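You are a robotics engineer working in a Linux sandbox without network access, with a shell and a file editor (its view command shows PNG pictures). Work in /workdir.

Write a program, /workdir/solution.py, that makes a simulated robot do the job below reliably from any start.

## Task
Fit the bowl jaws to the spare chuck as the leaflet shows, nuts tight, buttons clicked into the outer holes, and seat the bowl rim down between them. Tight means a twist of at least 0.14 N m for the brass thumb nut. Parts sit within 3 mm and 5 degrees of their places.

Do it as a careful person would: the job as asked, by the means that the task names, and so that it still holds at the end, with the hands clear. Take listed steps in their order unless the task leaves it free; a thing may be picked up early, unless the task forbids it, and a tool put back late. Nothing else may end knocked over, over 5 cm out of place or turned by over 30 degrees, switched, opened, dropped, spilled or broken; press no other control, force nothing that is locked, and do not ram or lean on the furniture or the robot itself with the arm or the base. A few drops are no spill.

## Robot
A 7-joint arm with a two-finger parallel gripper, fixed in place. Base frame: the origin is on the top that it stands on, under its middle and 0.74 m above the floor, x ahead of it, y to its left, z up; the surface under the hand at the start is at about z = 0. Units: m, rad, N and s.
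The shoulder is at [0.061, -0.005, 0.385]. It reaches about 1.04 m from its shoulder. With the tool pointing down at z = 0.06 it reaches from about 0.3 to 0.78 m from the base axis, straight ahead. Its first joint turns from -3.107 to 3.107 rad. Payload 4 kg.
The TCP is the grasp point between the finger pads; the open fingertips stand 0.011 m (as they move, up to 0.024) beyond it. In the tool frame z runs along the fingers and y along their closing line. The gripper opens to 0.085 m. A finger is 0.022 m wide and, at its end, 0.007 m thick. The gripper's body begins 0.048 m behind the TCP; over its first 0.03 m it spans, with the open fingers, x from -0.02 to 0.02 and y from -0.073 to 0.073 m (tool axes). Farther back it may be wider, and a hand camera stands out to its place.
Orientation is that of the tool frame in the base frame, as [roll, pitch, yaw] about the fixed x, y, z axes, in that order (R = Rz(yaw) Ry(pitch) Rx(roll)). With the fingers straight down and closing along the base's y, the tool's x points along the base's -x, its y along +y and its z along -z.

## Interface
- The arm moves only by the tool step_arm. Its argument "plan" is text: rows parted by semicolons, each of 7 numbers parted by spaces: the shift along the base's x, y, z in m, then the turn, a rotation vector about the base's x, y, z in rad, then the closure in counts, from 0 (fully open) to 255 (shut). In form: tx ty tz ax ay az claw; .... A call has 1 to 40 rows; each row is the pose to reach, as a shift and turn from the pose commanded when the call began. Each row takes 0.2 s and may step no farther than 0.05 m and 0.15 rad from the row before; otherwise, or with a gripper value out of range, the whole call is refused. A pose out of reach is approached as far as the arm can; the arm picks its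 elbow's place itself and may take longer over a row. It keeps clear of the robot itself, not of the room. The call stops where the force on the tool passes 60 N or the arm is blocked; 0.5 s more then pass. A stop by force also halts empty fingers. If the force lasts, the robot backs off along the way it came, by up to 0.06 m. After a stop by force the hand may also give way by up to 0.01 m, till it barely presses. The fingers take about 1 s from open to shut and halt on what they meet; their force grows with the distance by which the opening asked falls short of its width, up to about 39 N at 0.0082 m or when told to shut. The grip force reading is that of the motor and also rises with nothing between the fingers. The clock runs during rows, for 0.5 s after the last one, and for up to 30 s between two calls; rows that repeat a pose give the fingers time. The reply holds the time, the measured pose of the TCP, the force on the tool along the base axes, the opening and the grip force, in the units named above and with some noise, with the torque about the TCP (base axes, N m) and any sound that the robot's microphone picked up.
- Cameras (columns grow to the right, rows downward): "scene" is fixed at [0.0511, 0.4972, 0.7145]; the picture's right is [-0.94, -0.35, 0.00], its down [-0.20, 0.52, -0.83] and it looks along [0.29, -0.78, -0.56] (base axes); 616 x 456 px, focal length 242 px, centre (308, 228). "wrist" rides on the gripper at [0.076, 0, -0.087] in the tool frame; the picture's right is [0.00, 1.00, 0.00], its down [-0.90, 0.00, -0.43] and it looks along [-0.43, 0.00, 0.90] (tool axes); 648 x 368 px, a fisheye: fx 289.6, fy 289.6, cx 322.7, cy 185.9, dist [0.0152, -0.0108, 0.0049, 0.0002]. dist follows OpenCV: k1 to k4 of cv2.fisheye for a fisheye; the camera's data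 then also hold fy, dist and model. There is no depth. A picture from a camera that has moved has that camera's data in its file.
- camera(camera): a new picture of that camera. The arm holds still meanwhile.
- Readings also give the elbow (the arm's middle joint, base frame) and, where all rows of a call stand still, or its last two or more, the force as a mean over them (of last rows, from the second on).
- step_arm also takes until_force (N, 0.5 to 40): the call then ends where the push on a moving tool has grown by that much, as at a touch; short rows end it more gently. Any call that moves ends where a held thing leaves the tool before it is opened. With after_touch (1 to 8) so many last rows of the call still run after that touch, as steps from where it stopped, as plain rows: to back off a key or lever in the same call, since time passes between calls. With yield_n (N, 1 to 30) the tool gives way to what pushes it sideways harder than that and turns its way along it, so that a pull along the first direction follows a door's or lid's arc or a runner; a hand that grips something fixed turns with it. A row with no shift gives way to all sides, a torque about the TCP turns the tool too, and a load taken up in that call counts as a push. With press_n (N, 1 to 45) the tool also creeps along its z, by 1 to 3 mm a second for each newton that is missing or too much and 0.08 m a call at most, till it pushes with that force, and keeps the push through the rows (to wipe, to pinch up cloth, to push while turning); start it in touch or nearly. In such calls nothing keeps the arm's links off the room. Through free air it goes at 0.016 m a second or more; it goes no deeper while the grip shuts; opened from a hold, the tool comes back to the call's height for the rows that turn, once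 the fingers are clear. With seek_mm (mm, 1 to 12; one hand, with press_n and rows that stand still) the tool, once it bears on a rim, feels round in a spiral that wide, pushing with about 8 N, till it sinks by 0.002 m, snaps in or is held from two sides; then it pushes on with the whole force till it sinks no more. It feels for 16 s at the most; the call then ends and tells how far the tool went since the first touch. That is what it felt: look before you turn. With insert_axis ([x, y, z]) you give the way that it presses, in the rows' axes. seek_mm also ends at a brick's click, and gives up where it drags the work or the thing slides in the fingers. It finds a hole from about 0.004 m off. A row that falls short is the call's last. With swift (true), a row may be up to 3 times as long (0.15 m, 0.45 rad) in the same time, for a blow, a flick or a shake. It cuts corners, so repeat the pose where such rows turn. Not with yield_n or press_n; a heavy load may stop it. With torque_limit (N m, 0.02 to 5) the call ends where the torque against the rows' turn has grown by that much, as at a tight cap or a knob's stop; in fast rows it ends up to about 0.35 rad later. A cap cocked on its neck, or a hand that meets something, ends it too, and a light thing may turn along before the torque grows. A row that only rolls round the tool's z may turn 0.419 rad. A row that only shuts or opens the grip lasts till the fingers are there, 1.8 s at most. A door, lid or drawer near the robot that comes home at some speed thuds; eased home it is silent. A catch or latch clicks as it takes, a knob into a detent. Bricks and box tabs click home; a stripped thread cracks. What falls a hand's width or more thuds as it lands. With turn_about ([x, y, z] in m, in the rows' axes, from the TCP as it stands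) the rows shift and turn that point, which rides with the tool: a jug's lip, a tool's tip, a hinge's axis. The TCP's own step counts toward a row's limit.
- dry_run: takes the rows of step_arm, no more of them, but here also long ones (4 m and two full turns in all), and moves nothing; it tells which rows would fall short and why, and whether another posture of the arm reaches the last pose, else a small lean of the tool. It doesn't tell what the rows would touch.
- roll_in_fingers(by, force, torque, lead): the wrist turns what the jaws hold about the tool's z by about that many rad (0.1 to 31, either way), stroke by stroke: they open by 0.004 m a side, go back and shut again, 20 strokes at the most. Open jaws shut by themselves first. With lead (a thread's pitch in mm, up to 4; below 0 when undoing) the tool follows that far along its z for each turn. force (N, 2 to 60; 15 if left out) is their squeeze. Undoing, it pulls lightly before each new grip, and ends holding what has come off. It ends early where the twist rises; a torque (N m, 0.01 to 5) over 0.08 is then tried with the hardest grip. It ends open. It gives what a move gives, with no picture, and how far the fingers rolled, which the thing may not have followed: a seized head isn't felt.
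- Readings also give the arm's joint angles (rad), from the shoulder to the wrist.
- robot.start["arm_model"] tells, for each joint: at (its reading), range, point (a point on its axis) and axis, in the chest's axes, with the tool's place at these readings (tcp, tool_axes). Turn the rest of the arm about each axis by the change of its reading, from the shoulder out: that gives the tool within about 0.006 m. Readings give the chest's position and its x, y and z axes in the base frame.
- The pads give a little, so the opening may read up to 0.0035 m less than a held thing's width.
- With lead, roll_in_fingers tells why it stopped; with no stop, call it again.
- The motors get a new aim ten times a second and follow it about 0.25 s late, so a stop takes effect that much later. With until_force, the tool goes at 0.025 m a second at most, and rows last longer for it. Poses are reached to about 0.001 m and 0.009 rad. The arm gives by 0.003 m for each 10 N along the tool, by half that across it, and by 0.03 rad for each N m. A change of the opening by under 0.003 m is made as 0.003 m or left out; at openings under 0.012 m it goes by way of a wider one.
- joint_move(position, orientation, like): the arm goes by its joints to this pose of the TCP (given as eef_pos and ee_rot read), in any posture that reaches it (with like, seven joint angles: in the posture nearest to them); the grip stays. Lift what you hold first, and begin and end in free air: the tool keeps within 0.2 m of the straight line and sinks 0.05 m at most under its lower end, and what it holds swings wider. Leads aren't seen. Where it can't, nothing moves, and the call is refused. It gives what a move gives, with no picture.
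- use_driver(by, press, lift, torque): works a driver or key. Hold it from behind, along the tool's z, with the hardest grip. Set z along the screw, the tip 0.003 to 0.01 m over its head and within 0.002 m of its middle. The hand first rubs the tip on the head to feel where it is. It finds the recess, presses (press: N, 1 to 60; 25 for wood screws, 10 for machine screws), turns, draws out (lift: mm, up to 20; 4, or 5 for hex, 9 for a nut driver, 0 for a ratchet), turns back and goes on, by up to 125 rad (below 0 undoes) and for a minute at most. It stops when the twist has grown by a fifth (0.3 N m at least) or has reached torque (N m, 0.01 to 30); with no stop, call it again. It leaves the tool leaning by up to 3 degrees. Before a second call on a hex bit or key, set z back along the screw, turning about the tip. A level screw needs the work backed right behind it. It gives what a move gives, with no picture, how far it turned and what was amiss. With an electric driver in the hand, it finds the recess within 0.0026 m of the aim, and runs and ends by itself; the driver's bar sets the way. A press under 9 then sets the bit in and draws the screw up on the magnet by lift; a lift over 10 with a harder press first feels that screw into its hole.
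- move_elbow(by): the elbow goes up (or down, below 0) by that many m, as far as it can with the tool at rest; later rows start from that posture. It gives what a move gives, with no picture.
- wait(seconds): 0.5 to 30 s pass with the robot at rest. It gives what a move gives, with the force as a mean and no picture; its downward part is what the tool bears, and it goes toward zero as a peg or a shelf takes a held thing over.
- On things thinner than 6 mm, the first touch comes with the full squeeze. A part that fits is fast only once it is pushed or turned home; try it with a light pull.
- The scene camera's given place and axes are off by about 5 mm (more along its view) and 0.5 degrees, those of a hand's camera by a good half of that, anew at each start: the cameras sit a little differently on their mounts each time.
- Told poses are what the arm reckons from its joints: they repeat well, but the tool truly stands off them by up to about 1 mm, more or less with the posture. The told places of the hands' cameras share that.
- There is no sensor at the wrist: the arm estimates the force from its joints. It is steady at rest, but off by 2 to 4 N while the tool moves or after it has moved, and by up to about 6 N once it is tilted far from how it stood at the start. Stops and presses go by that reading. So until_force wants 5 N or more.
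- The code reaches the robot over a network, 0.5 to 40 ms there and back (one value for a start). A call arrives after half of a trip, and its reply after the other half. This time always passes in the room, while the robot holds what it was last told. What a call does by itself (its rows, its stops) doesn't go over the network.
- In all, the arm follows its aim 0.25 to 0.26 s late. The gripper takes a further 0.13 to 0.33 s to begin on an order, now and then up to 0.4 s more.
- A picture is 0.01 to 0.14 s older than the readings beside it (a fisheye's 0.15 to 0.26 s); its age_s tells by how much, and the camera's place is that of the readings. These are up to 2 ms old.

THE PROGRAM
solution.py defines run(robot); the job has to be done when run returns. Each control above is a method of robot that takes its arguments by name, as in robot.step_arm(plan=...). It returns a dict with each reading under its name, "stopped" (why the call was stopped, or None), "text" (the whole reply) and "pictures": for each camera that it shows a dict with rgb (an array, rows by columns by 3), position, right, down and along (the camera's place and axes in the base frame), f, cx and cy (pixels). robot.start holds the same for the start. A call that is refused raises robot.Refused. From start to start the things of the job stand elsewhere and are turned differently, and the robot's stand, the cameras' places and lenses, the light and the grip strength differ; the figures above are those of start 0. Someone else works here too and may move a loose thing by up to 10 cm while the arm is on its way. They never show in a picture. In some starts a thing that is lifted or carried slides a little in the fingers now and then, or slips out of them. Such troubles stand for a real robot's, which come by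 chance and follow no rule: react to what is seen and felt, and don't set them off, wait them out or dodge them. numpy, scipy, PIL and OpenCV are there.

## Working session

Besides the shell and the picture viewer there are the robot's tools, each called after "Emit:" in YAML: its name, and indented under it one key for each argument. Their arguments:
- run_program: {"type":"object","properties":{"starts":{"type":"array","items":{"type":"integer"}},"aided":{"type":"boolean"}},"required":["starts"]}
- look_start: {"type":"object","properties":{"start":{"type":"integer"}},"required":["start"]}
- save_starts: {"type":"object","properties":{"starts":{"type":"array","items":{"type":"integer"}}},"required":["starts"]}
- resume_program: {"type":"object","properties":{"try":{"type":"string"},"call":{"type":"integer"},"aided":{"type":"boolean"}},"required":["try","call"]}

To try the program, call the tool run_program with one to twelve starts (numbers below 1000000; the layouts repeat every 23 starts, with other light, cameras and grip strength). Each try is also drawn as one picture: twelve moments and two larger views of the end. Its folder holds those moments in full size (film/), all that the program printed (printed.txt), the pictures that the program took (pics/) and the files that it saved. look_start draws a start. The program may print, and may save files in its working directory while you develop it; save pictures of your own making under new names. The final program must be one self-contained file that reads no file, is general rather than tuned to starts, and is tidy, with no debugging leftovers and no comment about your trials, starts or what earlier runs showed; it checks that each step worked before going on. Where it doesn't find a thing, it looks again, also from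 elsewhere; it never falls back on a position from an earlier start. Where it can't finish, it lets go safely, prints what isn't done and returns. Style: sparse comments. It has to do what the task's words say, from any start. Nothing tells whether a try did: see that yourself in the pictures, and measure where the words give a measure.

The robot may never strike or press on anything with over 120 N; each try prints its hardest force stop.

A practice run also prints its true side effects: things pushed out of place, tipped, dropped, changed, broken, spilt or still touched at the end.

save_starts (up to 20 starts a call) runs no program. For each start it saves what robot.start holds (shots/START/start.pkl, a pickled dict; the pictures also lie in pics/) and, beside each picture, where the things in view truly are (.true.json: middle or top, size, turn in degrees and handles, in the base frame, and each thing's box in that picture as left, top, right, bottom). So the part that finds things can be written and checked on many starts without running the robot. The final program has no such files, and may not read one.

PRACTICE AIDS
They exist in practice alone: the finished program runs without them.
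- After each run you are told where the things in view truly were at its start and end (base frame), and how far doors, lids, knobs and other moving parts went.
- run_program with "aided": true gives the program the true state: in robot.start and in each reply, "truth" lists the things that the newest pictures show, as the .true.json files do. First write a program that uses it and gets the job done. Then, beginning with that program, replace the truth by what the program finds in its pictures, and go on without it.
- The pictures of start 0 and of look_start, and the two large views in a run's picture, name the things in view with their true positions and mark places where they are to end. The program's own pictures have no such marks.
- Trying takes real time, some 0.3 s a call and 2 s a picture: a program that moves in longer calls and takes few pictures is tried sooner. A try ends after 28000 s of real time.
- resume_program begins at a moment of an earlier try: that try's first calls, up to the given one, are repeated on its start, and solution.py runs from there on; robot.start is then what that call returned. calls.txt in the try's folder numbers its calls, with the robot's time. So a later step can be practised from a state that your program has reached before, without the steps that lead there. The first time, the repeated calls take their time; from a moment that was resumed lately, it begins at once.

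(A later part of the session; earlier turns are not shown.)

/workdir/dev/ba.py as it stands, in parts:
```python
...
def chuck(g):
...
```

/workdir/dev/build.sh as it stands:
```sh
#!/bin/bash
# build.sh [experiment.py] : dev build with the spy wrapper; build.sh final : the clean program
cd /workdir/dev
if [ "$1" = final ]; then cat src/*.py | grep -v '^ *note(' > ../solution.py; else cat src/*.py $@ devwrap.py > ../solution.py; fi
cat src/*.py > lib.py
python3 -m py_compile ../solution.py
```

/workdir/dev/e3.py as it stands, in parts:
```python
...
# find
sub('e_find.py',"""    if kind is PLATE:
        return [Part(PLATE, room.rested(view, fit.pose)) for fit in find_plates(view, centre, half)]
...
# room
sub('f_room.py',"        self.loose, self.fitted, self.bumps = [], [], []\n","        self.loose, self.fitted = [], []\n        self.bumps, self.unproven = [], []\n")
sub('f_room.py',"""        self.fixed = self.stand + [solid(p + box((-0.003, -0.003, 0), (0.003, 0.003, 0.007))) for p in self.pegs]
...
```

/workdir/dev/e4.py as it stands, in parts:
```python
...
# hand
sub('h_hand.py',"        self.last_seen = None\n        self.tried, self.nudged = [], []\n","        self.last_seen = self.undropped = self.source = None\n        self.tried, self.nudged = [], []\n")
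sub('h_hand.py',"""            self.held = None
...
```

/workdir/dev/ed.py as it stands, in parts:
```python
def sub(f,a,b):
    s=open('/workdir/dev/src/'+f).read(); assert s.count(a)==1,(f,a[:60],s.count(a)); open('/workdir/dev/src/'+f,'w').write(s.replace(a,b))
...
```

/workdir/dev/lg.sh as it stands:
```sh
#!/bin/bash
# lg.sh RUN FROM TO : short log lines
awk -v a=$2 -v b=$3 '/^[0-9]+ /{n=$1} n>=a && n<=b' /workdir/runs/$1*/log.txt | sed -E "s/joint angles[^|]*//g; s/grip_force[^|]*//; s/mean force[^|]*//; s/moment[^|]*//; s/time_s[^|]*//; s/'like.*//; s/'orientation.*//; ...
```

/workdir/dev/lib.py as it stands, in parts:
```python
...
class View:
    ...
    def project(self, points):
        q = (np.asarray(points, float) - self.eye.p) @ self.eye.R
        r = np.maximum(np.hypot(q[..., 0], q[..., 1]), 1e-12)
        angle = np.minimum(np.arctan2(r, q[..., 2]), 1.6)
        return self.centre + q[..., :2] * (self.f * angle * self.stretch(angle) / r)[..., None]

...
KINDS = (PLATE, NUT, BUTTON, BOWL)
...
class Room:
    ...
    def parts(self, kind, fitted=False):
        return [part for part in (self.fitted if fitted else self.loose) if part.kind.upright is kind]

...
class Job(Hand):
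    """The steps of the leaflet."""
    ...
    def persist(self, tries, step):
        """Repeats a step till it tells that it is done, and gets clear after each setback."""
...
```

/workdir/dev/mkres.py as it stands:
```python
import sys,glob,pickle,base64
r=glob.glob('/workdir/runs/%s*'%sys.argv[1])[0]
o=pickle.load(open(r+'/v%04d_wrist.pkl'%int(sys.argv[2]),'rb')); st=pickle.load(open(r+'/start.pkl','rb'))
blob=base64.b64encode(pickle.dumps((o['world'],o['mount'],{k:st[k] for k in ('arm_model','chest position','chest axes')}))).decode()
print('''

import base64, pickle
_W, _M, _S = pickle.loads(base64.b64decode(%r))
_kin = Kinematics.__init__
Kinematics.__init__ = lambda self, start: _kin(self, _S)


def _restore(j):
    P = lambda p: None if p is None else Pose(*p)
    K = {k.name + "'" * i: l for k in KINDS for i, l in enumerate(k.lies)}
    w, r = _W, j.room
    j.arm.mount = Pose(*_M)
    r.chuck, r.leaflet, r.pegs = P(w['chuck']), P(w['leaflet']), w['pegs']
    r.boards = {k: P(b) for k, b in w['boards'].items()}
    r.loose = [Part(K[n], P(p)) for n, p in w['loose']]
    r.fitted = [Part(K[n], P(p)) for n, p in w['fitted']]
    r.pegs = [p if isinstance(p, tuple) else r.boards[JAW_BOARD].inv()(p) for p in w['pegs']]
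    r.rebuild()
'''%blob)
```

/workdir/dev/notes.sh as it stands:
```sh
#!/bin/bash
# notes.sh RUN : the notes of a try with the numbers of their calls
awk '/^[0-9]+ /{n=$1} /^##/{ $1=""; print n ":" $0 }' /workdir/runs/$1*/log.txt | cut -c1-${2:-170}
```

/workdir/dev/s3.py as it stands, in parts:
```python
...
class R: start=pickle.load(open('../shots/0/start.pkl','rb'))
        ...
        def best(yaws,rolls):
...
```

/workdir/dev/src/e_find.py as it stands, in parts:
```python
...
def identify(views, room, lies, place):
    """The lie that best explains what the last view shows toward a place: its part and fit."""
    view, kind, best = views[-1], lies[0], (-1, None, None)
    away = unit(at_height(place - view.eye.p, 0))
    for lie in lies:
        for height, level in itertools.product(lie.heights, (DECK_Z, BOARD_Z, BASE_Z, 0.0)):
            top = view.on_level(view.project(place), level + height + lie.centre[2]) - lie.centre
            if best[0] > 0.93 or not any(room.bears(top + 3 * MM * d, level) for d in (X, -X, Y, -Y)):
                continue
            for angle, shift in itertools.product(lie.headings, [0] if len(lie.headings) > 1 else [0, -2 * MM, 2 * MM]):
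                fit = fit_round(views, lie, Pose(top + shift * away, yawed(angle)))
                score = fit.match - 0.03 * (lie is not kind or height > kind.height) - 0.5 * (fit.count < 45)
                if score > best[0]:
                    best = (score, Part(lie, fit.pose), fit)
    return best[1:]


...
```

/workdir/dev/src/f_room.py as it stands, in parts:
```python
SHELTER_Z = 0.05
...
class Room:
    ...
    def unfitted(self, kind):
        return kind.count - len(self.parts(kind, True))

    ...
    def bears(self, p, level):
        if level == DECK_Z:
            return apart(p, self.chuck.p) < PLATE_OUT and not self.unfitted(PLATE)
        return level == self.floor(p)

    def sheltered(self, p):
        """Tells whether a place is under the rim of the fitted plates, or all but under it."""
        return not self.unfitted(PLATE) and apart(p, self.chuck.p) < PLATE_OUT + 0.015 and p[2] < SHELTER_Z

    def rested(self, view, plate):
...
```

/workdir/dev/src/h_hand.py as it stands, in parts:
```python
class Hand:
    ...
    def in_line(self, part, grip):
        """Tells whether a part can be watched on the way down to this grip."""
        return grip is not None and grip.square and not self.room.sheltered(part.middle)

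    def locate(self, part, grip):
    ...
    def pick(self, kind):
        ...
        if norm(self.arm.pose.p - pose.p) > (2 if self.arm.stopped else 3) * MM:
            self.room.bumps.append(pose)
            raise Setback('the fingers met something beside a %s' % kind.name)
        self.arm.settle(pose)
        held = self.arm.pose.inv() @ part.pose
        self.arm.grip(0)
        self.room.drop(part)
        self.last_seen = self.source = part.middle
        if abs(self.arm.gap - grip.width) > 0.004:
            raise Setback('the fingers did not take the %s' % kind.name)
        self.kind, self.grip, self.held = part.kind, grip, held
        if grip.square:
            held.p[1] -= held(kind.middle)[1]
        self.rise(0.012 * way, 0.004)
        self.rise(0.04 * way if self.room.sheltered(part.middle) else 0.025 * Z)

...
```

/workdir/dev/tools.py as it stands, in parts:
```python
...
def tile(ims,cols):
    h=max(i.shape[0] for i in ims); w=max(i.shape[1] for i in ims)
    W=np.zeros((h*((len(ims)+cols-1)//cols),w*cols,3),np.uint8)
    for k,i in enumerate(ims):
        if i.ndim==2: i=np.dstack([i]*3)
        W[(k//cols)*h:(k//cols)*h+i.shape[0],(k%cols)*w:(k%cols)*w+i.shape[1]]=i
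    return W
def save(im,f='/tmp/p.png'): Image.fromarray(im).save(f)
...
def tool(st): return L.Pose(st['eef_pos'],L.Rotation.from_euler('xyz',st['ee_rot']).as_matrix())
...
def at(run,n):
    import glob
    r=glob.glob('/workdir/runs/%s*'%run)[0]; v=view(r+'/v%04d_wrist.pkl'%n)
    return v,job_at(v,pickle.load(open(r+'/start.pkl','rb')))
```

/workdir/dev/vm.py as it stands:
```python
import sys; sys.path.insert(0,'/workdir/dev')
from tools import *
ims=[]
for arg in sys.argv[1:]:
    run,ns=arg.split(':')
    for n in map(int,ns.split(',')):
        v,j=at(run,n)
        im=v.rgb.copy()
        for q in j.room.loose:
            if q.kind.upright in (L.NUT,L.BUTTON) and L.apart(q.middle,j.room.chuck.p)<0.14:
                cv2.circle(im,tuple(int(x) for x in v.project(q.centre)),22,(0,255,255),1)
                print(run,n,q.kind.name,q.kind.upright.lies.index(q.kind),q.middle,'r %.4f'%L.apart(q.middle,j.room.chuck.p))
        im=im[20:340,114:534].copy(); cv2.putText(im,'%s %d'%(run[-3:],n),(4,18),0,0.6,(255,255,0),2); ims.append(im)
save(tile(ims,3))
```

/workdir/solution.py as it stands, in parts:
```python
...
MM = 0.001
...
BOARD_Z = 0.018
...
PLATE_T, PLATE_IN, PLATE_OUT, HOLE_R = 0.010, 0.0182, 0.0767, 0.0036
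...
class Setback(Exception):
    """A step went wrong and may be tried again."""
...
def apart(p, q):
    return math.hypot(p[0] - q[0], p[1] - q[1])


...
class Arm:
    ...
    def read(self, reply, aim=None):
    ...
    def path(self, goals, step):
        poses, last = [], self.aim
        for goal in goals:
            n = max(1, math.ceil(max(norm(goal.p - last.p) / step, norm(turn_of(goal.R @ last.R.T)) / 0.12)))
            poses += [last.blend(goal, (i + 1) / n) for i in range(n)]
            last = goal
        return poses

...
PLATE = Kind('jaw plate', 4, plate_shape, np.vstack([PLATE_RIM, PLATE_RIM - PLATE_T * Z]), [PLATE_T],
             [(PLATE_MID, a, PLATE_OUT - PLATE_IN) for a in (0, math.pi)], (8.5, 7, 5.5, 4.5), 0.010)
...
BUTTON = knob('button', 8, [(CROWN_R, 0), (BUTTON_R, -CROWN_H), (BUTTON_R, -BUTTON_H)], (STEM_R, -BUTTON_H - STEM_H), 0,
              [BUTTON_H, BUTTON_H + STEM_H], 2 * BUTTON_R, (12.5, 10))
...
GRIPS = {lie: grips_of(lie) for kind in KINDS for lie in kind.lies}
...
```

View /tmp/p.png

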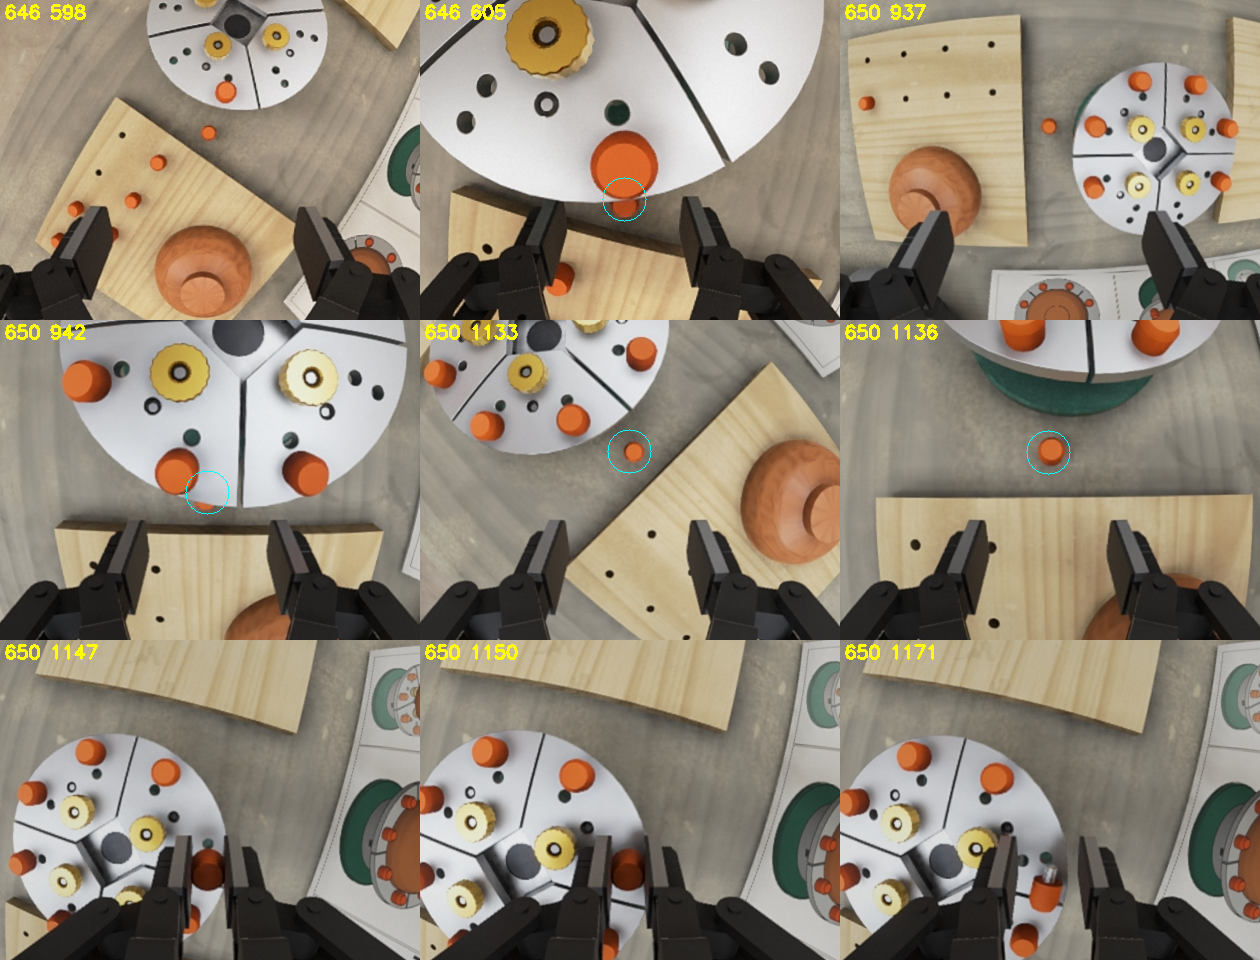

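```bash
cd /workdir/dev && for r in 648 650 654; do echo == $r; grep -B3 "did not take" ../runs/043_start$r/log.txt | grep -o "finger_gap: [0-9.]*" | tr '\n' ' '; echo; done; ./notes.sh 043_start650 | grep -E "located|grip|not take" | awk -F: '$1>=340 && $1<=400'; ./notes.sh 043_start654 | grep -E "located|grip|Trying|reject|pushed|inspect b" | awk -F: '($1>=395 && $1<=540) || ($1>=680 && $1<=860)'; ./lg.sh 043_start648 379 386 190; ./lg.sh 043_start648 599 602 190; ./notes.sh 043_start656 | grep -v -E "board|sight" | awk -F: '$1>=228 && $1<=330'; python3 vm.py 043_start648:375,378,400,478,254,276
```

```text
== 648
finger_gap: 0.0327 finger_gap: 0.014 finger_gap: 0.0324 finger_gap: 0.014 finger_gap: 0.0327 finger_gap: 0.014 finger_gap: 0.0324 finger_gap: 0.014 finger_gap: 0.0324 finger_gap: 0.014 finger_gap: 0.0321 finger_gap: 0.014 finger_gap: 0.0324 finger_gap: 0.014 finger_gap: 0.0321 finger_gap: 0.014 finger_gap: 0.0324 finger_gap: 0.014 finger_gap: 0.0324 finger_gap: 0.014 finger_gap: 0.0305 finger_gap: 0.0305 
== 650
finger_gap: 0.0323 finger_gap: 0.0141 
== 654
finger_gap: 0.0328 finger_gap: 0.014 finger_gap: 0.0323 finger_gap: 0.0116 
361: located thumb nut 1 [ 0.3959 -0.4948 0.0388]
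361: grip 0.0208 0.0 4.0 False
367: Trying again: the fingers did not take the thumb nut.
382: located thumb nut 1 [ 0.3167 -0.4954 0.0388]
382: grip 0.0208 50.0 1.7453 True
406: located thumb nut 1 [0.6412 0.003 0.0208]
406: grip 0.0208 50.0 1.7453 True
414: Trying again: the fingers did not take the thumb nut.
429: located thumb nut 1 [ 0.6446 -0.0023 0.0208]
429: grip 0.014 15.0 4.5236 False
451: located thumb nut 1 [ 0.6435 -0.0511 0.0388]
451: grip 0.0208 -30.0 2.3562 True
477: located thumb nut 0 [ 0.646 -0.0563 0.032 ]
477: grip 0.0208 0.0 0.0 True
486: Trying again: the thumb nut slipped out of the fingers.
500: located thumb nut 1 [ 0.5785 -0.0371 0.0208]
500: grip 0.0208 -30.0 2.3562 True
508: Trying again: the fingers did not take the thumb nut.
524: located thumb nut 1 [ 0.5933 -0.0467 0.0208]
524: grip 0.014 -5.0 4.3927 False
687: located button 2 [0.411 0.066 0.025]
687: grip 0.016 35.0 5.2217 False
694: Trying again: the fingers met something beside a button.
705: located button 0 [0.2791 0.2021 0.034 ]
705: grip 0.016 0.0 0.0 True
733: pushed 2.1998 3 [-1.2 0.5 17.9]
738: inspect button 0.97 72 [-0.137 0.0293 -0.3398] 1.5471
749: located button 0 [0.4113 0.0659 0.016 ]
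749: grip 0.016 30.0 1.0472 True
777: pushed -0.0502 0 [-2.2 0.1 23.9]
782: inspect button 0.83 70 [ 1.0134 -0.3132 6.0439] 0.4834
809: pushed 10.7636 0 [-4.6 0.1 52.4]
812: reject 8.6636
812: Trying again: a button has not clicked in.
822: located button 2 [ 0.5506 -0.0568 0.115 ]
822: grip 0.016 50.0 1.7453 True
852: located button 0 [0.3513 0.1329 0.034 ]
852: grip 0.016 0.0 0.0 True
379 step_arm {'rows': (3, ' 0 0 0 0 0 0 158')} -> p: [0.5155, -0.2065, 0.0581] ee_rot: [-3.14, -0.801, 2.025] F: [-1.6, -0.2, 3.0] g: 0.0324 
380 joint_move {'position': [0.4754, -0.1738, 0.0563], -> p: [0.4759, -0.1741, 0.0561] ee_rot: [3.141, -0.613, 1.176] F: [0.6, -3.1, 1.0] g: 0.0324 
381 step_arm {'rows': (3, ' 0 0 0 0 0 0 158')} -> p: [0.4759, -0.174, 0.0559] ee_rot: [-3.14, -0.613, 1.178] F: [0.6, -3.2, 1.0] g: 0.0324 
382 step_arm {'rows': (4, ' 0.0028 0.0068 -0.0106 0 0 0 158')} -> p: [0.4782, -0.1669, 0.0457] ee_rot: [-3.14, -0.613, 1.176] F: [-1.0, -3.0, 2.6] g: 0.0324 
383 step_arm {'until_force': 8, 'rows': (6, ' 0.0048 0.0116 -0.0180 0 0 0 158')} -> p: [0.4831, -0.155, 0.0281] ee_rot: [-3.14, -0.613, 1.176] F: [0.6, -2.7, 2.7] g: 0.0324 
384 step_arm {'rows': (3, ' 0 0 0 0 0 0 255')} -> p: [0.4831, -0.1551, 0.028] ee_rot: [3.141, -0.613, 1.178] F: [0.7, -2.9, 2.6] g: 0.014 
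## Trying again: the fingers did not take the thumb nut.
386 step_arm {'until_force': 6, 'rows': (7, ' 0 0 -0.0277 0 0 0 255')} -> p: [0.4831, -0.1553, 0.028] ee_rot: [3.141, -0.611, 1.178] F: [-0.1, -2.9, 2.5] g: 0.014 stopped in row 2: the force
599 camera wrist
## located thumb nut 1 [ 0.4792 -0.1405 0.0208]
## grip 0.0208 35.0 6.6217 False
600 step_arm {'rows': (3, ' 0 0 0 0 0 0 158')} -> p: [0.5091, -0.1991, 0.0578] ee_rot: [-3.138, -0.801, 2.031] F: [-0.2, 0.0, 3.4] g: 0.0324 
601 joint_move {'position': [0.4732, -0.1779, 0.28], -> p: [0.4734, -0.1777, 0.2802] ee_rot: [3.138, 0.0, -0.401] F: [-0.6, 0.7, -0.5] g: 0.0324 
## Trying again: there is no clear way.
231: DROP thumb nut [ 0.6377 -0.0933 0.1502]
232: Trying again: the thumb nut slipped out of the fingers.
239: search [3]
246: located thumb nut 0 [ 0.6367 -0.0936 0.014 ]
246: grip 0.0208 -25.0 2.7135 True
252: Trying again: there is no clear way.
258: feel 0.66 68 [ 0. 0.1297 -0.6613] [ 0. -0. 0.] 0.0204
258: offer [ -0.6855 -0.8438 -22.0987]
261: feel 0.72 68 [ 0. 0.1744 -0.766 ] [ 0. -0. 0.] 0.0204
261: offer [0.0448 0.1173 0.0013]
263: lower 6.1909 [-1.2 -0.8 1.1]
270: inspect thumb nut 0.74 92 [-0.014 -0.0634 6.1352] 0.0
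272: roll False
278: inspect thumb nut 0.79 92 [-0.0364 -0.1098 3.5851] 0.0
280: roll False
286: inspect thumb nut 0.71 92 [-0.0042 0.0153 1.3007] 0.0
288: roll True
290: roll None
296: inspect thumb nut 0.65 92 [-0.004 0.0034 0.4108] 0.0
303: located thumb nut 0 [ 0.7811 -0.2024 0.032 ]
303: grip 0.0208 5.0 0.1745 True
310: DROP thumb nut [ 0.6287 -0.089 0.1505]
311: Trying again: the thumb nut slipped out of the fingers.
317: search [1]
320: search [1]
323: search [1]
326: search [1]
329: search [1]Traceback (most recent call last):
  File "/workdir/dev/vm.py", line 7, in <module>
    v,j=at(run,n)
        ~~^^^^^^^
  File "/workdir/dev/tools.py", line 60, in at
    r=glob.glob('/workdir/runs/%s*'%run)[0]; v=view(r+'/v%04d_wrist.pkl'%n)
                                               ~~~~^^^^^^^^^^^^^^^^^^^^^^^^
  File "/workdir/dev/tools.py", line 32, in view
    o=pickle.load(open(f,'rb'))
                  ~~~~^^^^^^^^
FileNotFoundError: [Errno 2] No such file or directory: '/workdir/runs/043_start648/v0375_wrist.pkl'
```

View /tmp/p.png

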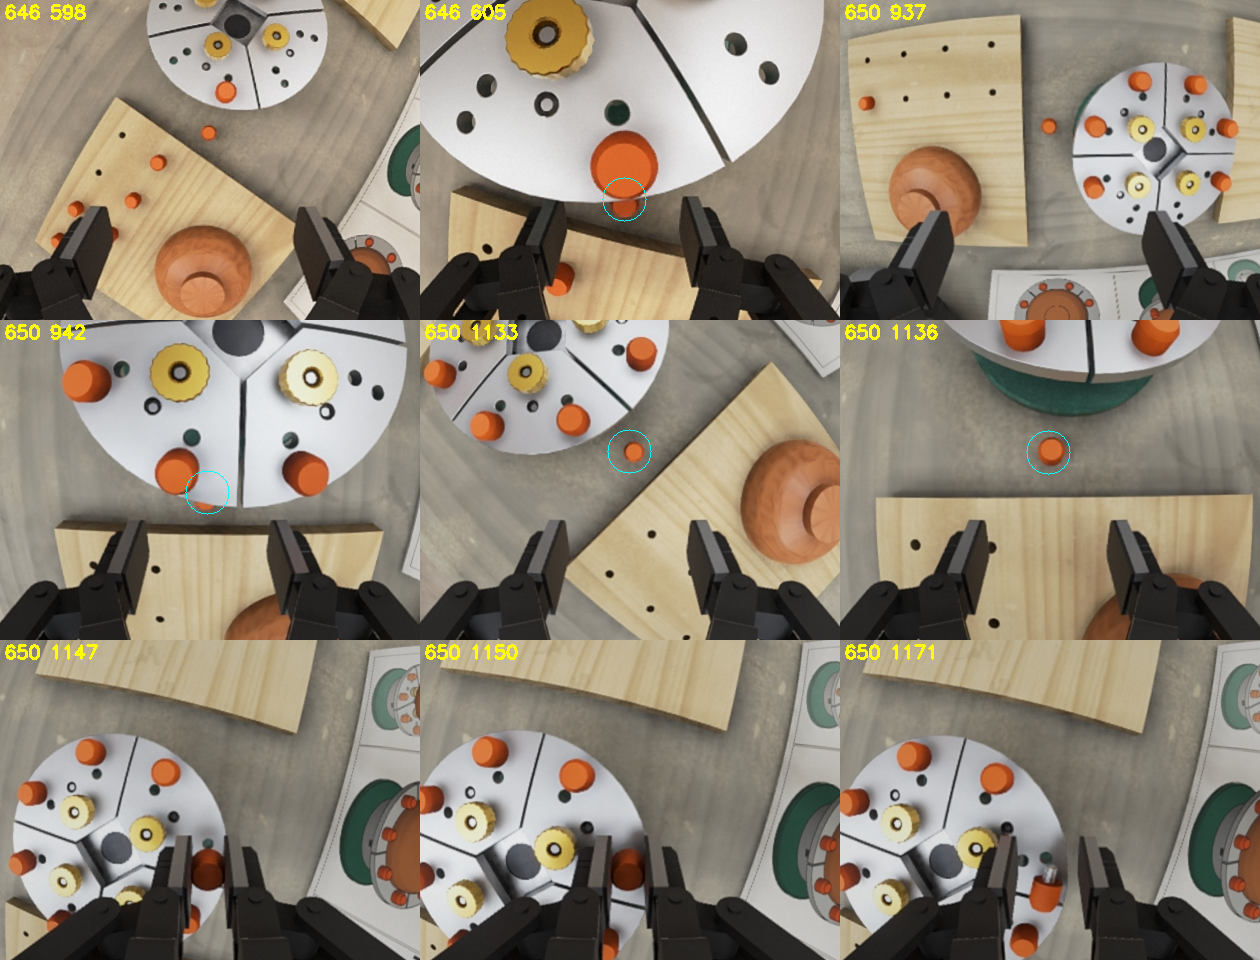

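```bash
cd /workdir/dev && python3 - <<'EOF'
import sys; sys.path.insert(0,'/workdir/dev')
from ed import *
sub('f_room.py','''    def sheltered(self, p):
        """Tells whether a place is under the rim of the fitted plates, or all but under it."""
        return not self.unfitted(PLATE) and apart(p, self.chuck.p) < PLATE_OUT + 0.015 and p[2] < SHELTER_Z
''','''    def sheltered(self, p, beyond=0.015):
        """Tells whether a place is under the rim of the fitted plates, or not far beyond it."""
        return not self.unfitted(PLATE) and apart(p, self.chuck.p) < PLATE_OUT + beyond and p[2] < SHELTER_Z
''')
sub('h_hand.py','''        return grip is not None and grip.square and not self.room.sheltered(part.middle)
''','''        return grip is not None and grip.square and not self.room.sheltered(part.middle, 0.05)
''')
sub('h_hand.py','''        if abs(self.arm.gap - grip.width) > 0.004:
            raise Setback('the fingers did not take the %s' % kind.name)
''','''        if abs(self.arm.gap - grip.width) > 0.004:
            # A lying part may swing round and be held by its ends, which serves to move it.
            grip = next((g for g in GRIPS[part.kind] if not g.useful and abs(self.arm.gap - g.width) < MM), None)
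        if grip is None:
            raise Setback('the fingers did not take the %s' % kind.name)
''')
sub('e_find.py','''            if best[0] > 0.93 or not any(room.bears(top + 3 * MM * d, level) for d in (X, -X, Y, -Y)):
                continue
''','''            borne = any(room.bears(top + 3 * MM * d, level) for d in (X, -X, Y, -Y))
            no_hole = level < BOARD_Z and height < lie.heights[-1]
            if best[0] > 0.93 or no_hole or not borne:
                continue
''')
EOF
./build.sh && cp ../solution.py /tmp/dev_build.py && cp final_035.py ../solution.py
cat > /tmp/v.py <<'EOF'
import sys; sys.path.insert(0,'/workdir/dev')
from tools import *
import glob,os
def cams(run,a,b): return [n for n in range(a,b+1) if os.path.exists('/workdir/runs/%s/v%04d_wrist.pkl'%(run,n))]
for run,a,b,p in (('043_start650',1130,1136,[0.309,-0.263,0.01]),('043_start654',740,749,[0.411,0.066,0.01]),('043_start654',680,687,[0.411,0.066,0.01])):
    ns=cams(run,a,b); vs=[at(run,n) for n in ns]; room=vs[-1][1].room
    for lies in ([L.BUTTON.lies[0]],[L.BUTTON.lies[1]],[L.BUTTON.lies[2]],L.BUTTON.lies):
        part,fit=L.identify([v for v,_ in vs],room,lies,np.array(p))
        print(run,ns,L.BUTTON.lies.index(part.kind),'%.2f %d'%(fit.match,fit.count),part.middle)
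EOF
python3 /tmp/v.py; ls ../runs/043_start648 | grep -E "v03[67]" | tr '\n' ' '; sed -n '364,371p' ../runs/043_start648/calls.txt; sed -n '931,938p' ../runs/043_start650/calls.txt
```

```text
043_start650 [1133, 1136] 0 0.67 132 [ 0.309  -0.2623  0.025 ]
043_start650 [1133, 1136] 1 0.34 190 [ 0.3091 -0.2627  0.016 ]
043_start650 [1133, 1136] 2 0.36 190 [ 0.309  -0.2626  0.025 ]
043_start650 [1133, 1136] 0 0.67 132 [ 0.309  -0.2623  0.025 ]
043_start654 [744, 749] 0 0.92 120 [0.4111 0.0659 0.025 ]
043_start654 [744, 749] 1 0.61 192 [0.41   0.0671 0.016 ]
043_start654 [744, 749] 2 0.72 180 [0.4112 0.066  0.025 ]
043_start654 [744, 749] 0 0.92 120 [0.4111 0.0659 0.025 ]
043_start654 [680, 684, 687] 0 0.54 216 [0.4121 0.0648 0.025 ]
043_start654 [680, 684, 687] 1 0.48 274 [0.4099 0.0671 0.016 ]
043_start654 [680, 684, 687] 2 0.76 306 [0.411 0.066 0.025]
043_start654 [680, 684, 687] 2 0.76 306 [0.411 0.066 0.025]
v0370_wrist.pkl v0374_wrist.pkl v0378_wrist.pkl 364 988.2 s step_arm
365 989.2 s wait
366 990.3 s step_arm
367 992.0 s step_arm
368 995.0 s joint_move
369 996.0 s wait
370 996.0 s camera
371 998.7 s step_arm
931 2275.7 s wait
932 2276.8 s step_arm
933 2278.5 s step_arm
934 2283.2 s joint_move
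935 2284.2 s wait
936 2284.2 s camera
937 2286.5 s step_arm
938 2295.2 s joint_move
```

```bash
cd /workdir/dev && cat > /tmp/v.py <<'EOF'
import sys; sys.path.insert(0,'/workdir/dev')
from tools import *
import os
def cams(run,a,b): return [n for n in range(a,b+1) if os.path.exists('/workdir/runs/%s/v%04d_wrist.pkl'%(run,n))]
ims=[]
for run,a,b,p in (('043_start654',680,687,[0.411,0.066,0.013]),('043_start654',740,749,[0.411,0.066,0.013]),('043_start654',750,783,None),('043_start654',813,822,[0.5506,-0.0568,0.103]),('043_start650',1130,1136,[0.309,-0.263,0.013])):
    for n in cams(run,a,b):
        v,j=at(run,n)
        uv=v.project(np.array(p) if p else v.tool([0,0,0.02])).astype(int)
        x,y=np.clip(uv,[32,32],[610,330])
        im=cv2.resize(v.rgb[y-32:y+32,x-32:x+32],None,fx=4,fy=4,interpolation=cv2.INTER_CUBIC)
        cv2.putText(im,'%s %d'%(run[-3:],n),(4,18),0,0.6,(255,255,0),2); ims.append(im)
save(tile(ims,5))
EOF
python3 /tmp/v.py; ./notes.sh 043_start654 | grep -v -E "board|sight" | awk -F: '$1>=749 && $1<=880'; ./lg.sh 043_start654 688 694 200
```

```text
749: located button 0 [0.4113 0.0659 0.016 ]
749: grip 0.016 30.0 1.0472 True
762: feel 0.64 45 [ 0. -0.3008 -2.0154] [-0. -0. 0.] 0.016
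762: offer [ 1.055 -0.5094 -23.9418]
765: feel 0.51 45 [ 0. 0.1536 -0.2906] [-0. 0. 0.] 0.016
765: offer [ 0.655 -0.2094 -0.3418]
767: lower 1.2498 [-2.7 1.2 8.1]
777: pushed -0.0502 0 [-2.2 0.1 23.9]
782: inspect button 0.83 70 [ 1.0134 -0.3132 6.0439] 0.4834
809: pushed 10.7636 0 [-4.6 0.1 52.4]
812: reject 8.6636
812: Trying again: a button has not clicked in.
822: located button 2 [ 0.5506 -0.0568 0.115 ]
822: grip 0.016 50.0 1.7453 True
832: park [ 0.6112 -0.0988 0.034 ] [ 0.3212 0.5565 -0.7663]
841: parked [ 0.8061 -0.4239 1.7867] [-0.2 -0.2 2.5]
852: located button 0 [0.3513 0.1329 0.034 ]
852: grip 0.016 0.0 0.0 True
865: feel 0.61 41 [ 0. -0.0921 1.0992] [-0. -0. -0.] 0.016
865: offer [ -0.5765 0.1512 -22.4989]
868: feel 0.80 41 [ 0. -0.1036 1.121 ] [-0. -0. -0.] 0.016
868: offer [-0.1091 -0.2826 0.0011]
870: lower 7.0 [-2.2 1.6 2.8]
879: pushed 2.6 3 [-2.1 0.8 15.5]
688 step_arm {'rows': (3, ' 0 0 0 0 0 0 172')} -> p: [0.4101, 0.0669, 0.0683] ee_rot: [3.14, -0.178, -0.782] F: [-1.1, -0.1, -0.4] g: 0.0272 
689 joint_move {'position': [0.4101, 0.0669, 0.1], -> p: [0.4102, 0.0671, 0.1002] ee_rot: [-3.142, -0.18, -0.782] F: [-1.4, -0.6, 1.2] g: 0.0272 
690 joint_move {'position': [0.4074, 0.0695, 0.1], -> p: [0.4075, 0.0696, 0.1001] ee_rot: [3.138, -0.611, -0.782] F: [-0.4, 0.3, 1.4] g: 0.0272 
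691 joint_move {'position': [0.4074, 0.0695, 0.0628], -> p: [0.4072, 0.0695, 0.0625] ee_rot: [3.137, -0.611, -0.782] F: [-1.7, -0.8, 2.0] g: 0.0272 
692 step_arm {'rows': (3, ' 0 0 0 0 0 0 172')} -> p: [0.4076, 0.0698, 0.063] ee_rot: [3.138, -0.611, -0.782] F: [-1.6, -0.3, 1.9] g: 0.0272 
693 step_arm {'rows': (4, ' 0 0 -0.0130 0 0 0 172')} -> p: [0.4072, 0.0693, 0.0498] ee_rot: [3.138, -0.611, -0.782] F: [-1.7, 1.7, 0.2] g: 0.0272 
694 step_arm {'until_force': 8, 'rows': (6, ' 0 0 -0.0220 0 0 0 172')} -> p: [0.4089, 0.068, 0.0302] ee_rot: [3.136, -0.616, -0.782] F: [-0.5, -1.4, 2.2] g: 0.0276 stopped in row 6: the force on the t
## Trying again: the fingers met something beside a button.
```

View /tmp/p.png

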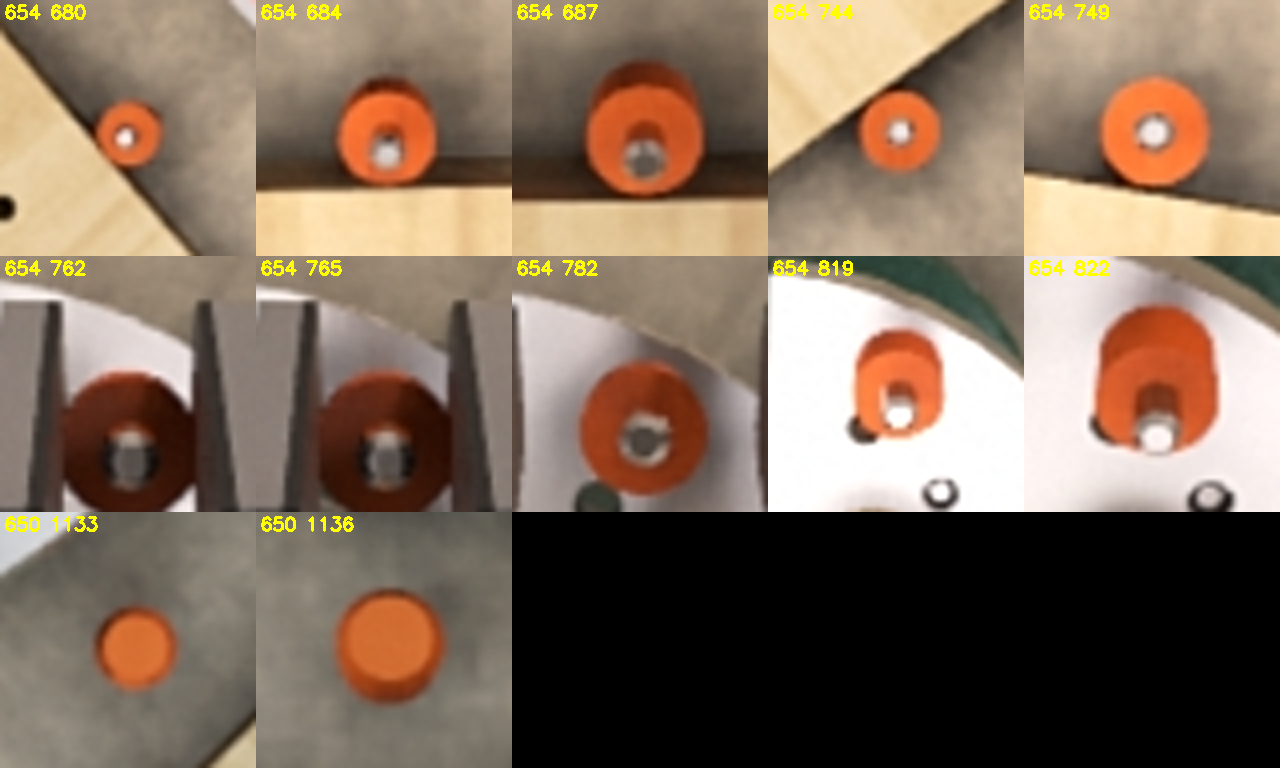

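```bash
cd /workdir/dev && python3 mkres.py 043_start648 370 > ex27.py && cat >> ex27.py <<'EOF'


def _do(self):
    _restore(self)
    self.arm.claw = 0
    self.last_seen = self.arm.pose.p
    print([len(self.room.parts(k, True)) for k in KINDS], [len(self.room.parts(k)) for k in KINDS])
    self.persist(12, self.advance)


Job.do = _do
EOF
./build.sh ex27.py
```

```text
(no output)
```

Emit:
resume_program:
  try: "043_start648"
  call: 367

```text
start 648: the program ran to its end; ended at 1379 s after 97 calls; force stops 0; side effects: none; picture: runs/044_start648/film.png
truly, at the start (base frame, m): spare chuck middle [0.519, -0.069, 0.051], turned -7.0 degrees; jaw plate middle [0.751, -0.285, 0.023], turned 135.0 degrees; jaw plate middle [0.655, -0.189, 0.023], turned 135.0 degrees; jaw plate middle [0.661, -0.364, 0.023], turned 25.0 degrees; jaw plate middle [0.584, -0.26, 0.023], turned 135.0 degrees; turned bowl middle [0.307, 0.041, 0.046], turned 139.0 degrees; brass thumb nut middle [0.824, -0.244, 0.025], turned 135.0 degrees; rubber button middle [0.469, 0.113, 0.022], turned 139.0 degrees; rubber button middle [0.431, 0.146, 0.022], turned 139.0 degrees; brass thumb nut middle [0.767, -0.186, 0.025], turned -93.0 degrees; rubber button middle [0.393, 0.179, 0.022], turned 139.0 degrees; rubber button middle [0.355, 0.211, 0.022], turned 139.0 degrees; brass thumb nut middle [0.739, -0.159, 0.025], turned 135.0 degrees; rubber button middle [0.436, 0.075, 0.022], turned 139.0 degrees; rubber button middle [0.398, 0.108, 0.022], turned 139.0 degrees; rubber button middle [0.36, 0.141, 0.022], turned 139.0 degrees
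truly, at the end (base frame, m): spare chuck middle [0.519, -0.069, 0.051], turned -7.0 degrees; jaw plate middle [0.566, -0.074, 0.085], turned -97.0 degrees; jaw plate middle [0.472, -0.063, 0.085], turned 83.0 degrees; jaw plate middle [0.525, -0.022, 0.085], turned -7.0 degrees; jaw plate middle [0.513, -0.116, 0.085], turned 173.0 degrees; turned bowl middle [0.307, 0.041, 0.046], turned 139.0 degrees; brass thumb nut middle [0.551, -0.073, 0.097], turned 114.0 degrees; rubber button middle [0.469, 0.113, 0.022], turned 139.0 degrees; rubber button middle [0.431, 0.146, 0.022], turned 139.0 degrees; brass thumb nut middle [0.554, -0.217, 0.029], turned 60.0 degrees; rubber button middle [0.393, 0.179, 0.022], turned 139.0 degrees; rubber button middle [0.355, 0.211, 0.022], turned 139.0 degrees; brass thumb nut middle [0.523, -0.036, 0.097], turned -81.0 degrees; rubber button middle [0.436, 0.075, 0.022], turned 139.0 degrees; rubber button middle [0.398, 0.108, 0.022], turned 139.0 degrees; brass thumb nut middle [0.514, -0.101, 0.097], turned -7.0 degrees
[0] [4, 2, 0, 0] [0, 1, 8, 1]
[13] Trying again: there is no clear way.
[94] The jaws are fitted and the bowl is seated.
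```

```bash
cd /workdir/dev && cp final_035.py ../solution.py && ./notes.sh 044_start648 | grep -v -E "board|sight" | head -50
```

```text
: [4, 2, 0, 0] [0, 1, 8, 1]
3: search [2]
11: located thumb nut 1 [ 0.4879 -0.146 0.0208]
11: grip 0.0208 45.0 6.5708 False
13: Trying again: there is no clear way.
24: located thumb nut 1 [ 0.4873 -0.1441 0.0208]
24: grip 0.0208 35.0 7.0217 False
32: park [ 0.5534 -0.2186 0.0388] [ 0.2889 0.4956 -0.8191]
35: parked [-0.0713 0.4629 0.1 ] [-0.7 -2. 2.4]
45: located thumb nut 0 [ 0.8238 -0.2443 0.032 ]
45: grip 0.0208 15.0 0.5236 True
54: feel 0.69 65 [ 0. 0.3475 -0.8078] [ 0. -0. 0.] 0.0205
54: offer [ -0.7864 0.321 -21.9995]
57: feel 0.81 67 [-0. 0.1371 -0.9739] [ 0. -0. 0.] 0.0205
57: offer [ 0.0082 -0.0614 -0.1995]
59: lower 5.5945 [ 0. -0.6 0. ]
66: inspect thumb nut 0.82 92 [-0.0305 -0.0719 5.9647] 0.0
68: roll False
74: inspect thumb nut 0.82 92 [-0.0301 -0.0231 3.505 ] 0.0
76: roll False
82: inspect thumb nut 0.84 92 [-0.0034 -0.0118 0.9208] 0.0
84: roll True
88: roll the twist at the wrist rose to the torque asked for
94: inspect thumb nut 0.82 92 [-0.006 0.0261 0.0673] 0.0
94: The jaws are fitted and the bowl is seated.
```

```bash
cd /workdir/runs && for f in 03[34]*/log.txt; do grep "^##" $f | grep -B1 "upside down" | grep pushed | sed "s|^|$(dirname $f) |"; done; cd /workdir/dev && rm -rf src_045 && cp -r src src_045 && ./build.sh final && cp ../solution.py final_045.py && cd .. && wc -l solution.py && awk 'length>120{print FILENAME": "FNR": "length}' solution.py; grep -n -E "note\(|pickle|open\(|print\(" solution.py; grep -n "#" solution.py; python3 -m pyflakes solution.py 2>&1 | head; python3 - <<'EOF'
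import ast,re,collections
s=open('/workdir/solution.py').read(); t=ast.parse(s)
words=collections.Counter(re.findall(r'[A-Za-z_]\w*',s))
names=set()
for n in ast.walk(t):
    if isinstance(n,(ast.FunctionDef,ast.ClassDef)): names.add(n.name)
    if isinstance(n,ast.Name) and isinstance(n.ctx,ast.Store): names.add(n.id)
    if isinstance(n,ast.Attribute) and isinstance(n.ctx,ast.Store): names.add(n.attr)
    if isinstance(n,ast.arg): names.add(n.arg)
print('used once:',[n for n in names if words[n]<2])
for f in ast.walk(t):
    if isinstance(f,ast.FunctionDef):
        st={n.id for n in ast.walk(f) if isinstance(n,ast.Name) and isinstance(n.ctx,ast.Store)}|{a.arg for a in f.args.args}
        ld={n.id for n in ast.walk(f) if isinstance(n,ast.Name) and isinstance(n.ctx,ast.Load)}
        u=st-ld-{'_','self'}
        if u: print(f.name,u)
EOF
```

```text
1944 solution.py
1914:                print('Trying again: %s.' % trouble)
1940:        print('The jaws are fitted and the bowl is seated.')
1943:        print('Stopped: %s. Not fitted: %s.' % (why, ', '.join('%d x %s' % item for item in left if item[0])))
18:# The parts, in metres. A plate's origin is the chuck's axis in its top face, y along its slide.
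519:# The leaflet's origin is the middle of its lower edge; y points to its back.
648:# A plate looks the same upside down, but buttons do not click into it.
1059:            # The plate is stood on a tip, leaning well past upright, and left to sink onto its other face.
1078:        # These reach for a nut under the chuck, from any side and with the fingers' ends only.
1094:# Where a plate can be pushed round: the place on its rim, the way of the push and the sense of the turn.
1521:            # A lying part may swing round and be held by its ends, which serves to move it.
1616:# Heading, lean, height, and offsets back and aside of the views by which the camera is trued.
python3.13: No module named pyflakes
used once: ['__call__', '__matmul__']
leaflet_shape {'eye'}
```

```bash
cd /workdir/runs && grep -l "upside down" 0*/log.txt 0*/printed.txt 2>/dev/null | head -20; for f in $(grep -l "upside down" 0*/log.txt); do echo == $f; grep "^##" $f | grep -B4 "upside down" | cut -c1-120 | head -12; done
```

```text
031_start174/log.txt
034_start622/log.txt
034_start624/log.txt
034_start630/log.txt
034_start636/log.txt
034_start640/log.txt
031_start174/printed.txt
034_start622/printed.txt
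034_start624/printed.txt
034_start630/printed.txt
034_start636/printed.txt
034_start640/printed.txt
035_start189/printed.txt
== 031_start174/log.txt
## a jaw plate is upside down
== 034_start622/log.txt
## inspect button 0.93 72 [-0.3768  0.3096 -0.3009] 1.6421
## pushed 2.2636 0 [-4.7 -0.2 50.1]
## sight 0.99 177 [ 0.0411 -0.0236]
## inspect button 0.85 72 [-0.2009  0.1876 -0.0394] 0.9084
## Trying again: a jaw plate is upside down.
== 034_start624/log.txt
## inspect button 0.71 73 [ 0.1738 -1.0505  0.4762] 3.6105
## pushed 2.5636 0 [-4.5  0.7 52.4]
## sight 0.73 59 [-0.0481 -0.5479]
## inspect button 0.90 72 [-0.2544 -0.2728 -0.1585] 1.2022
## Trying again: a jaw plate is upside down.
== 034_start630/log.txt
## inspect button 0.90 72 [-0.3862 -0.5551 -0.6055] 2.1752
## pushed 2.3636 0 [-5.3  0.3 51.7]
## sight 0.99 170 [ 0.3737 -0.0014]
## inspect button 0.79 72 [-0.5051 -0.7657 -0.5948] 3.0619
## Trying again: a jaw plate is upside down.
== 034_start636/log.txt
## inspect button 0.97 72 [-0.1543  0.248   0.2326] 0.9375
## pushed 2.1636 0 [-4.7  0.3 50.7]
## sight 0.99 337 [-0.0536 -0.2784]
## inspect button 0.99 72 [-0.1146  0.3773  0.1602] 1.2073
## Trying again: a jaw plate is upside down.
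--
## inspect button 0.86 72 [-0.245  -0.4041  0.295 ] 1.2584
## pushed 2.3636 0 [-5.   0.3 52.6]
## sight 0.99 159 [0.0633 0.1152]
## inspect button 0.88 72 [-0.6016 -0.167  -1.4875] 2.2815
## Trying again: a jaw plate is upside down.
== 034_start640/log.txt
## inspect button 0.79 72 [-0.0659  0.0796 -0.4216] 0.3497
## pushed 1.9636 0 [-3.5  0.4 51.3]
## sight 0.90 348 [-0.2312 -0.0945]
## inspect button 0.96 72 [ 0.1463  0.3566 -0.108 ] 1.2924
## Trying again: a jaw plate is upside down.
--
## inspect button 0.63 73 [-0.6159 -1.0637 -0.7717] 4.2368
## pushed 1.7636 0 [-4.7 -0.3 50.8]
## sight 0.72 109 [-0.1006 -0.839 ]
## inspect button 0.90 72 [-0.1249  0.0215 -0.3237] 0.5865
## Trying again: a jaw plate is upside down.
```

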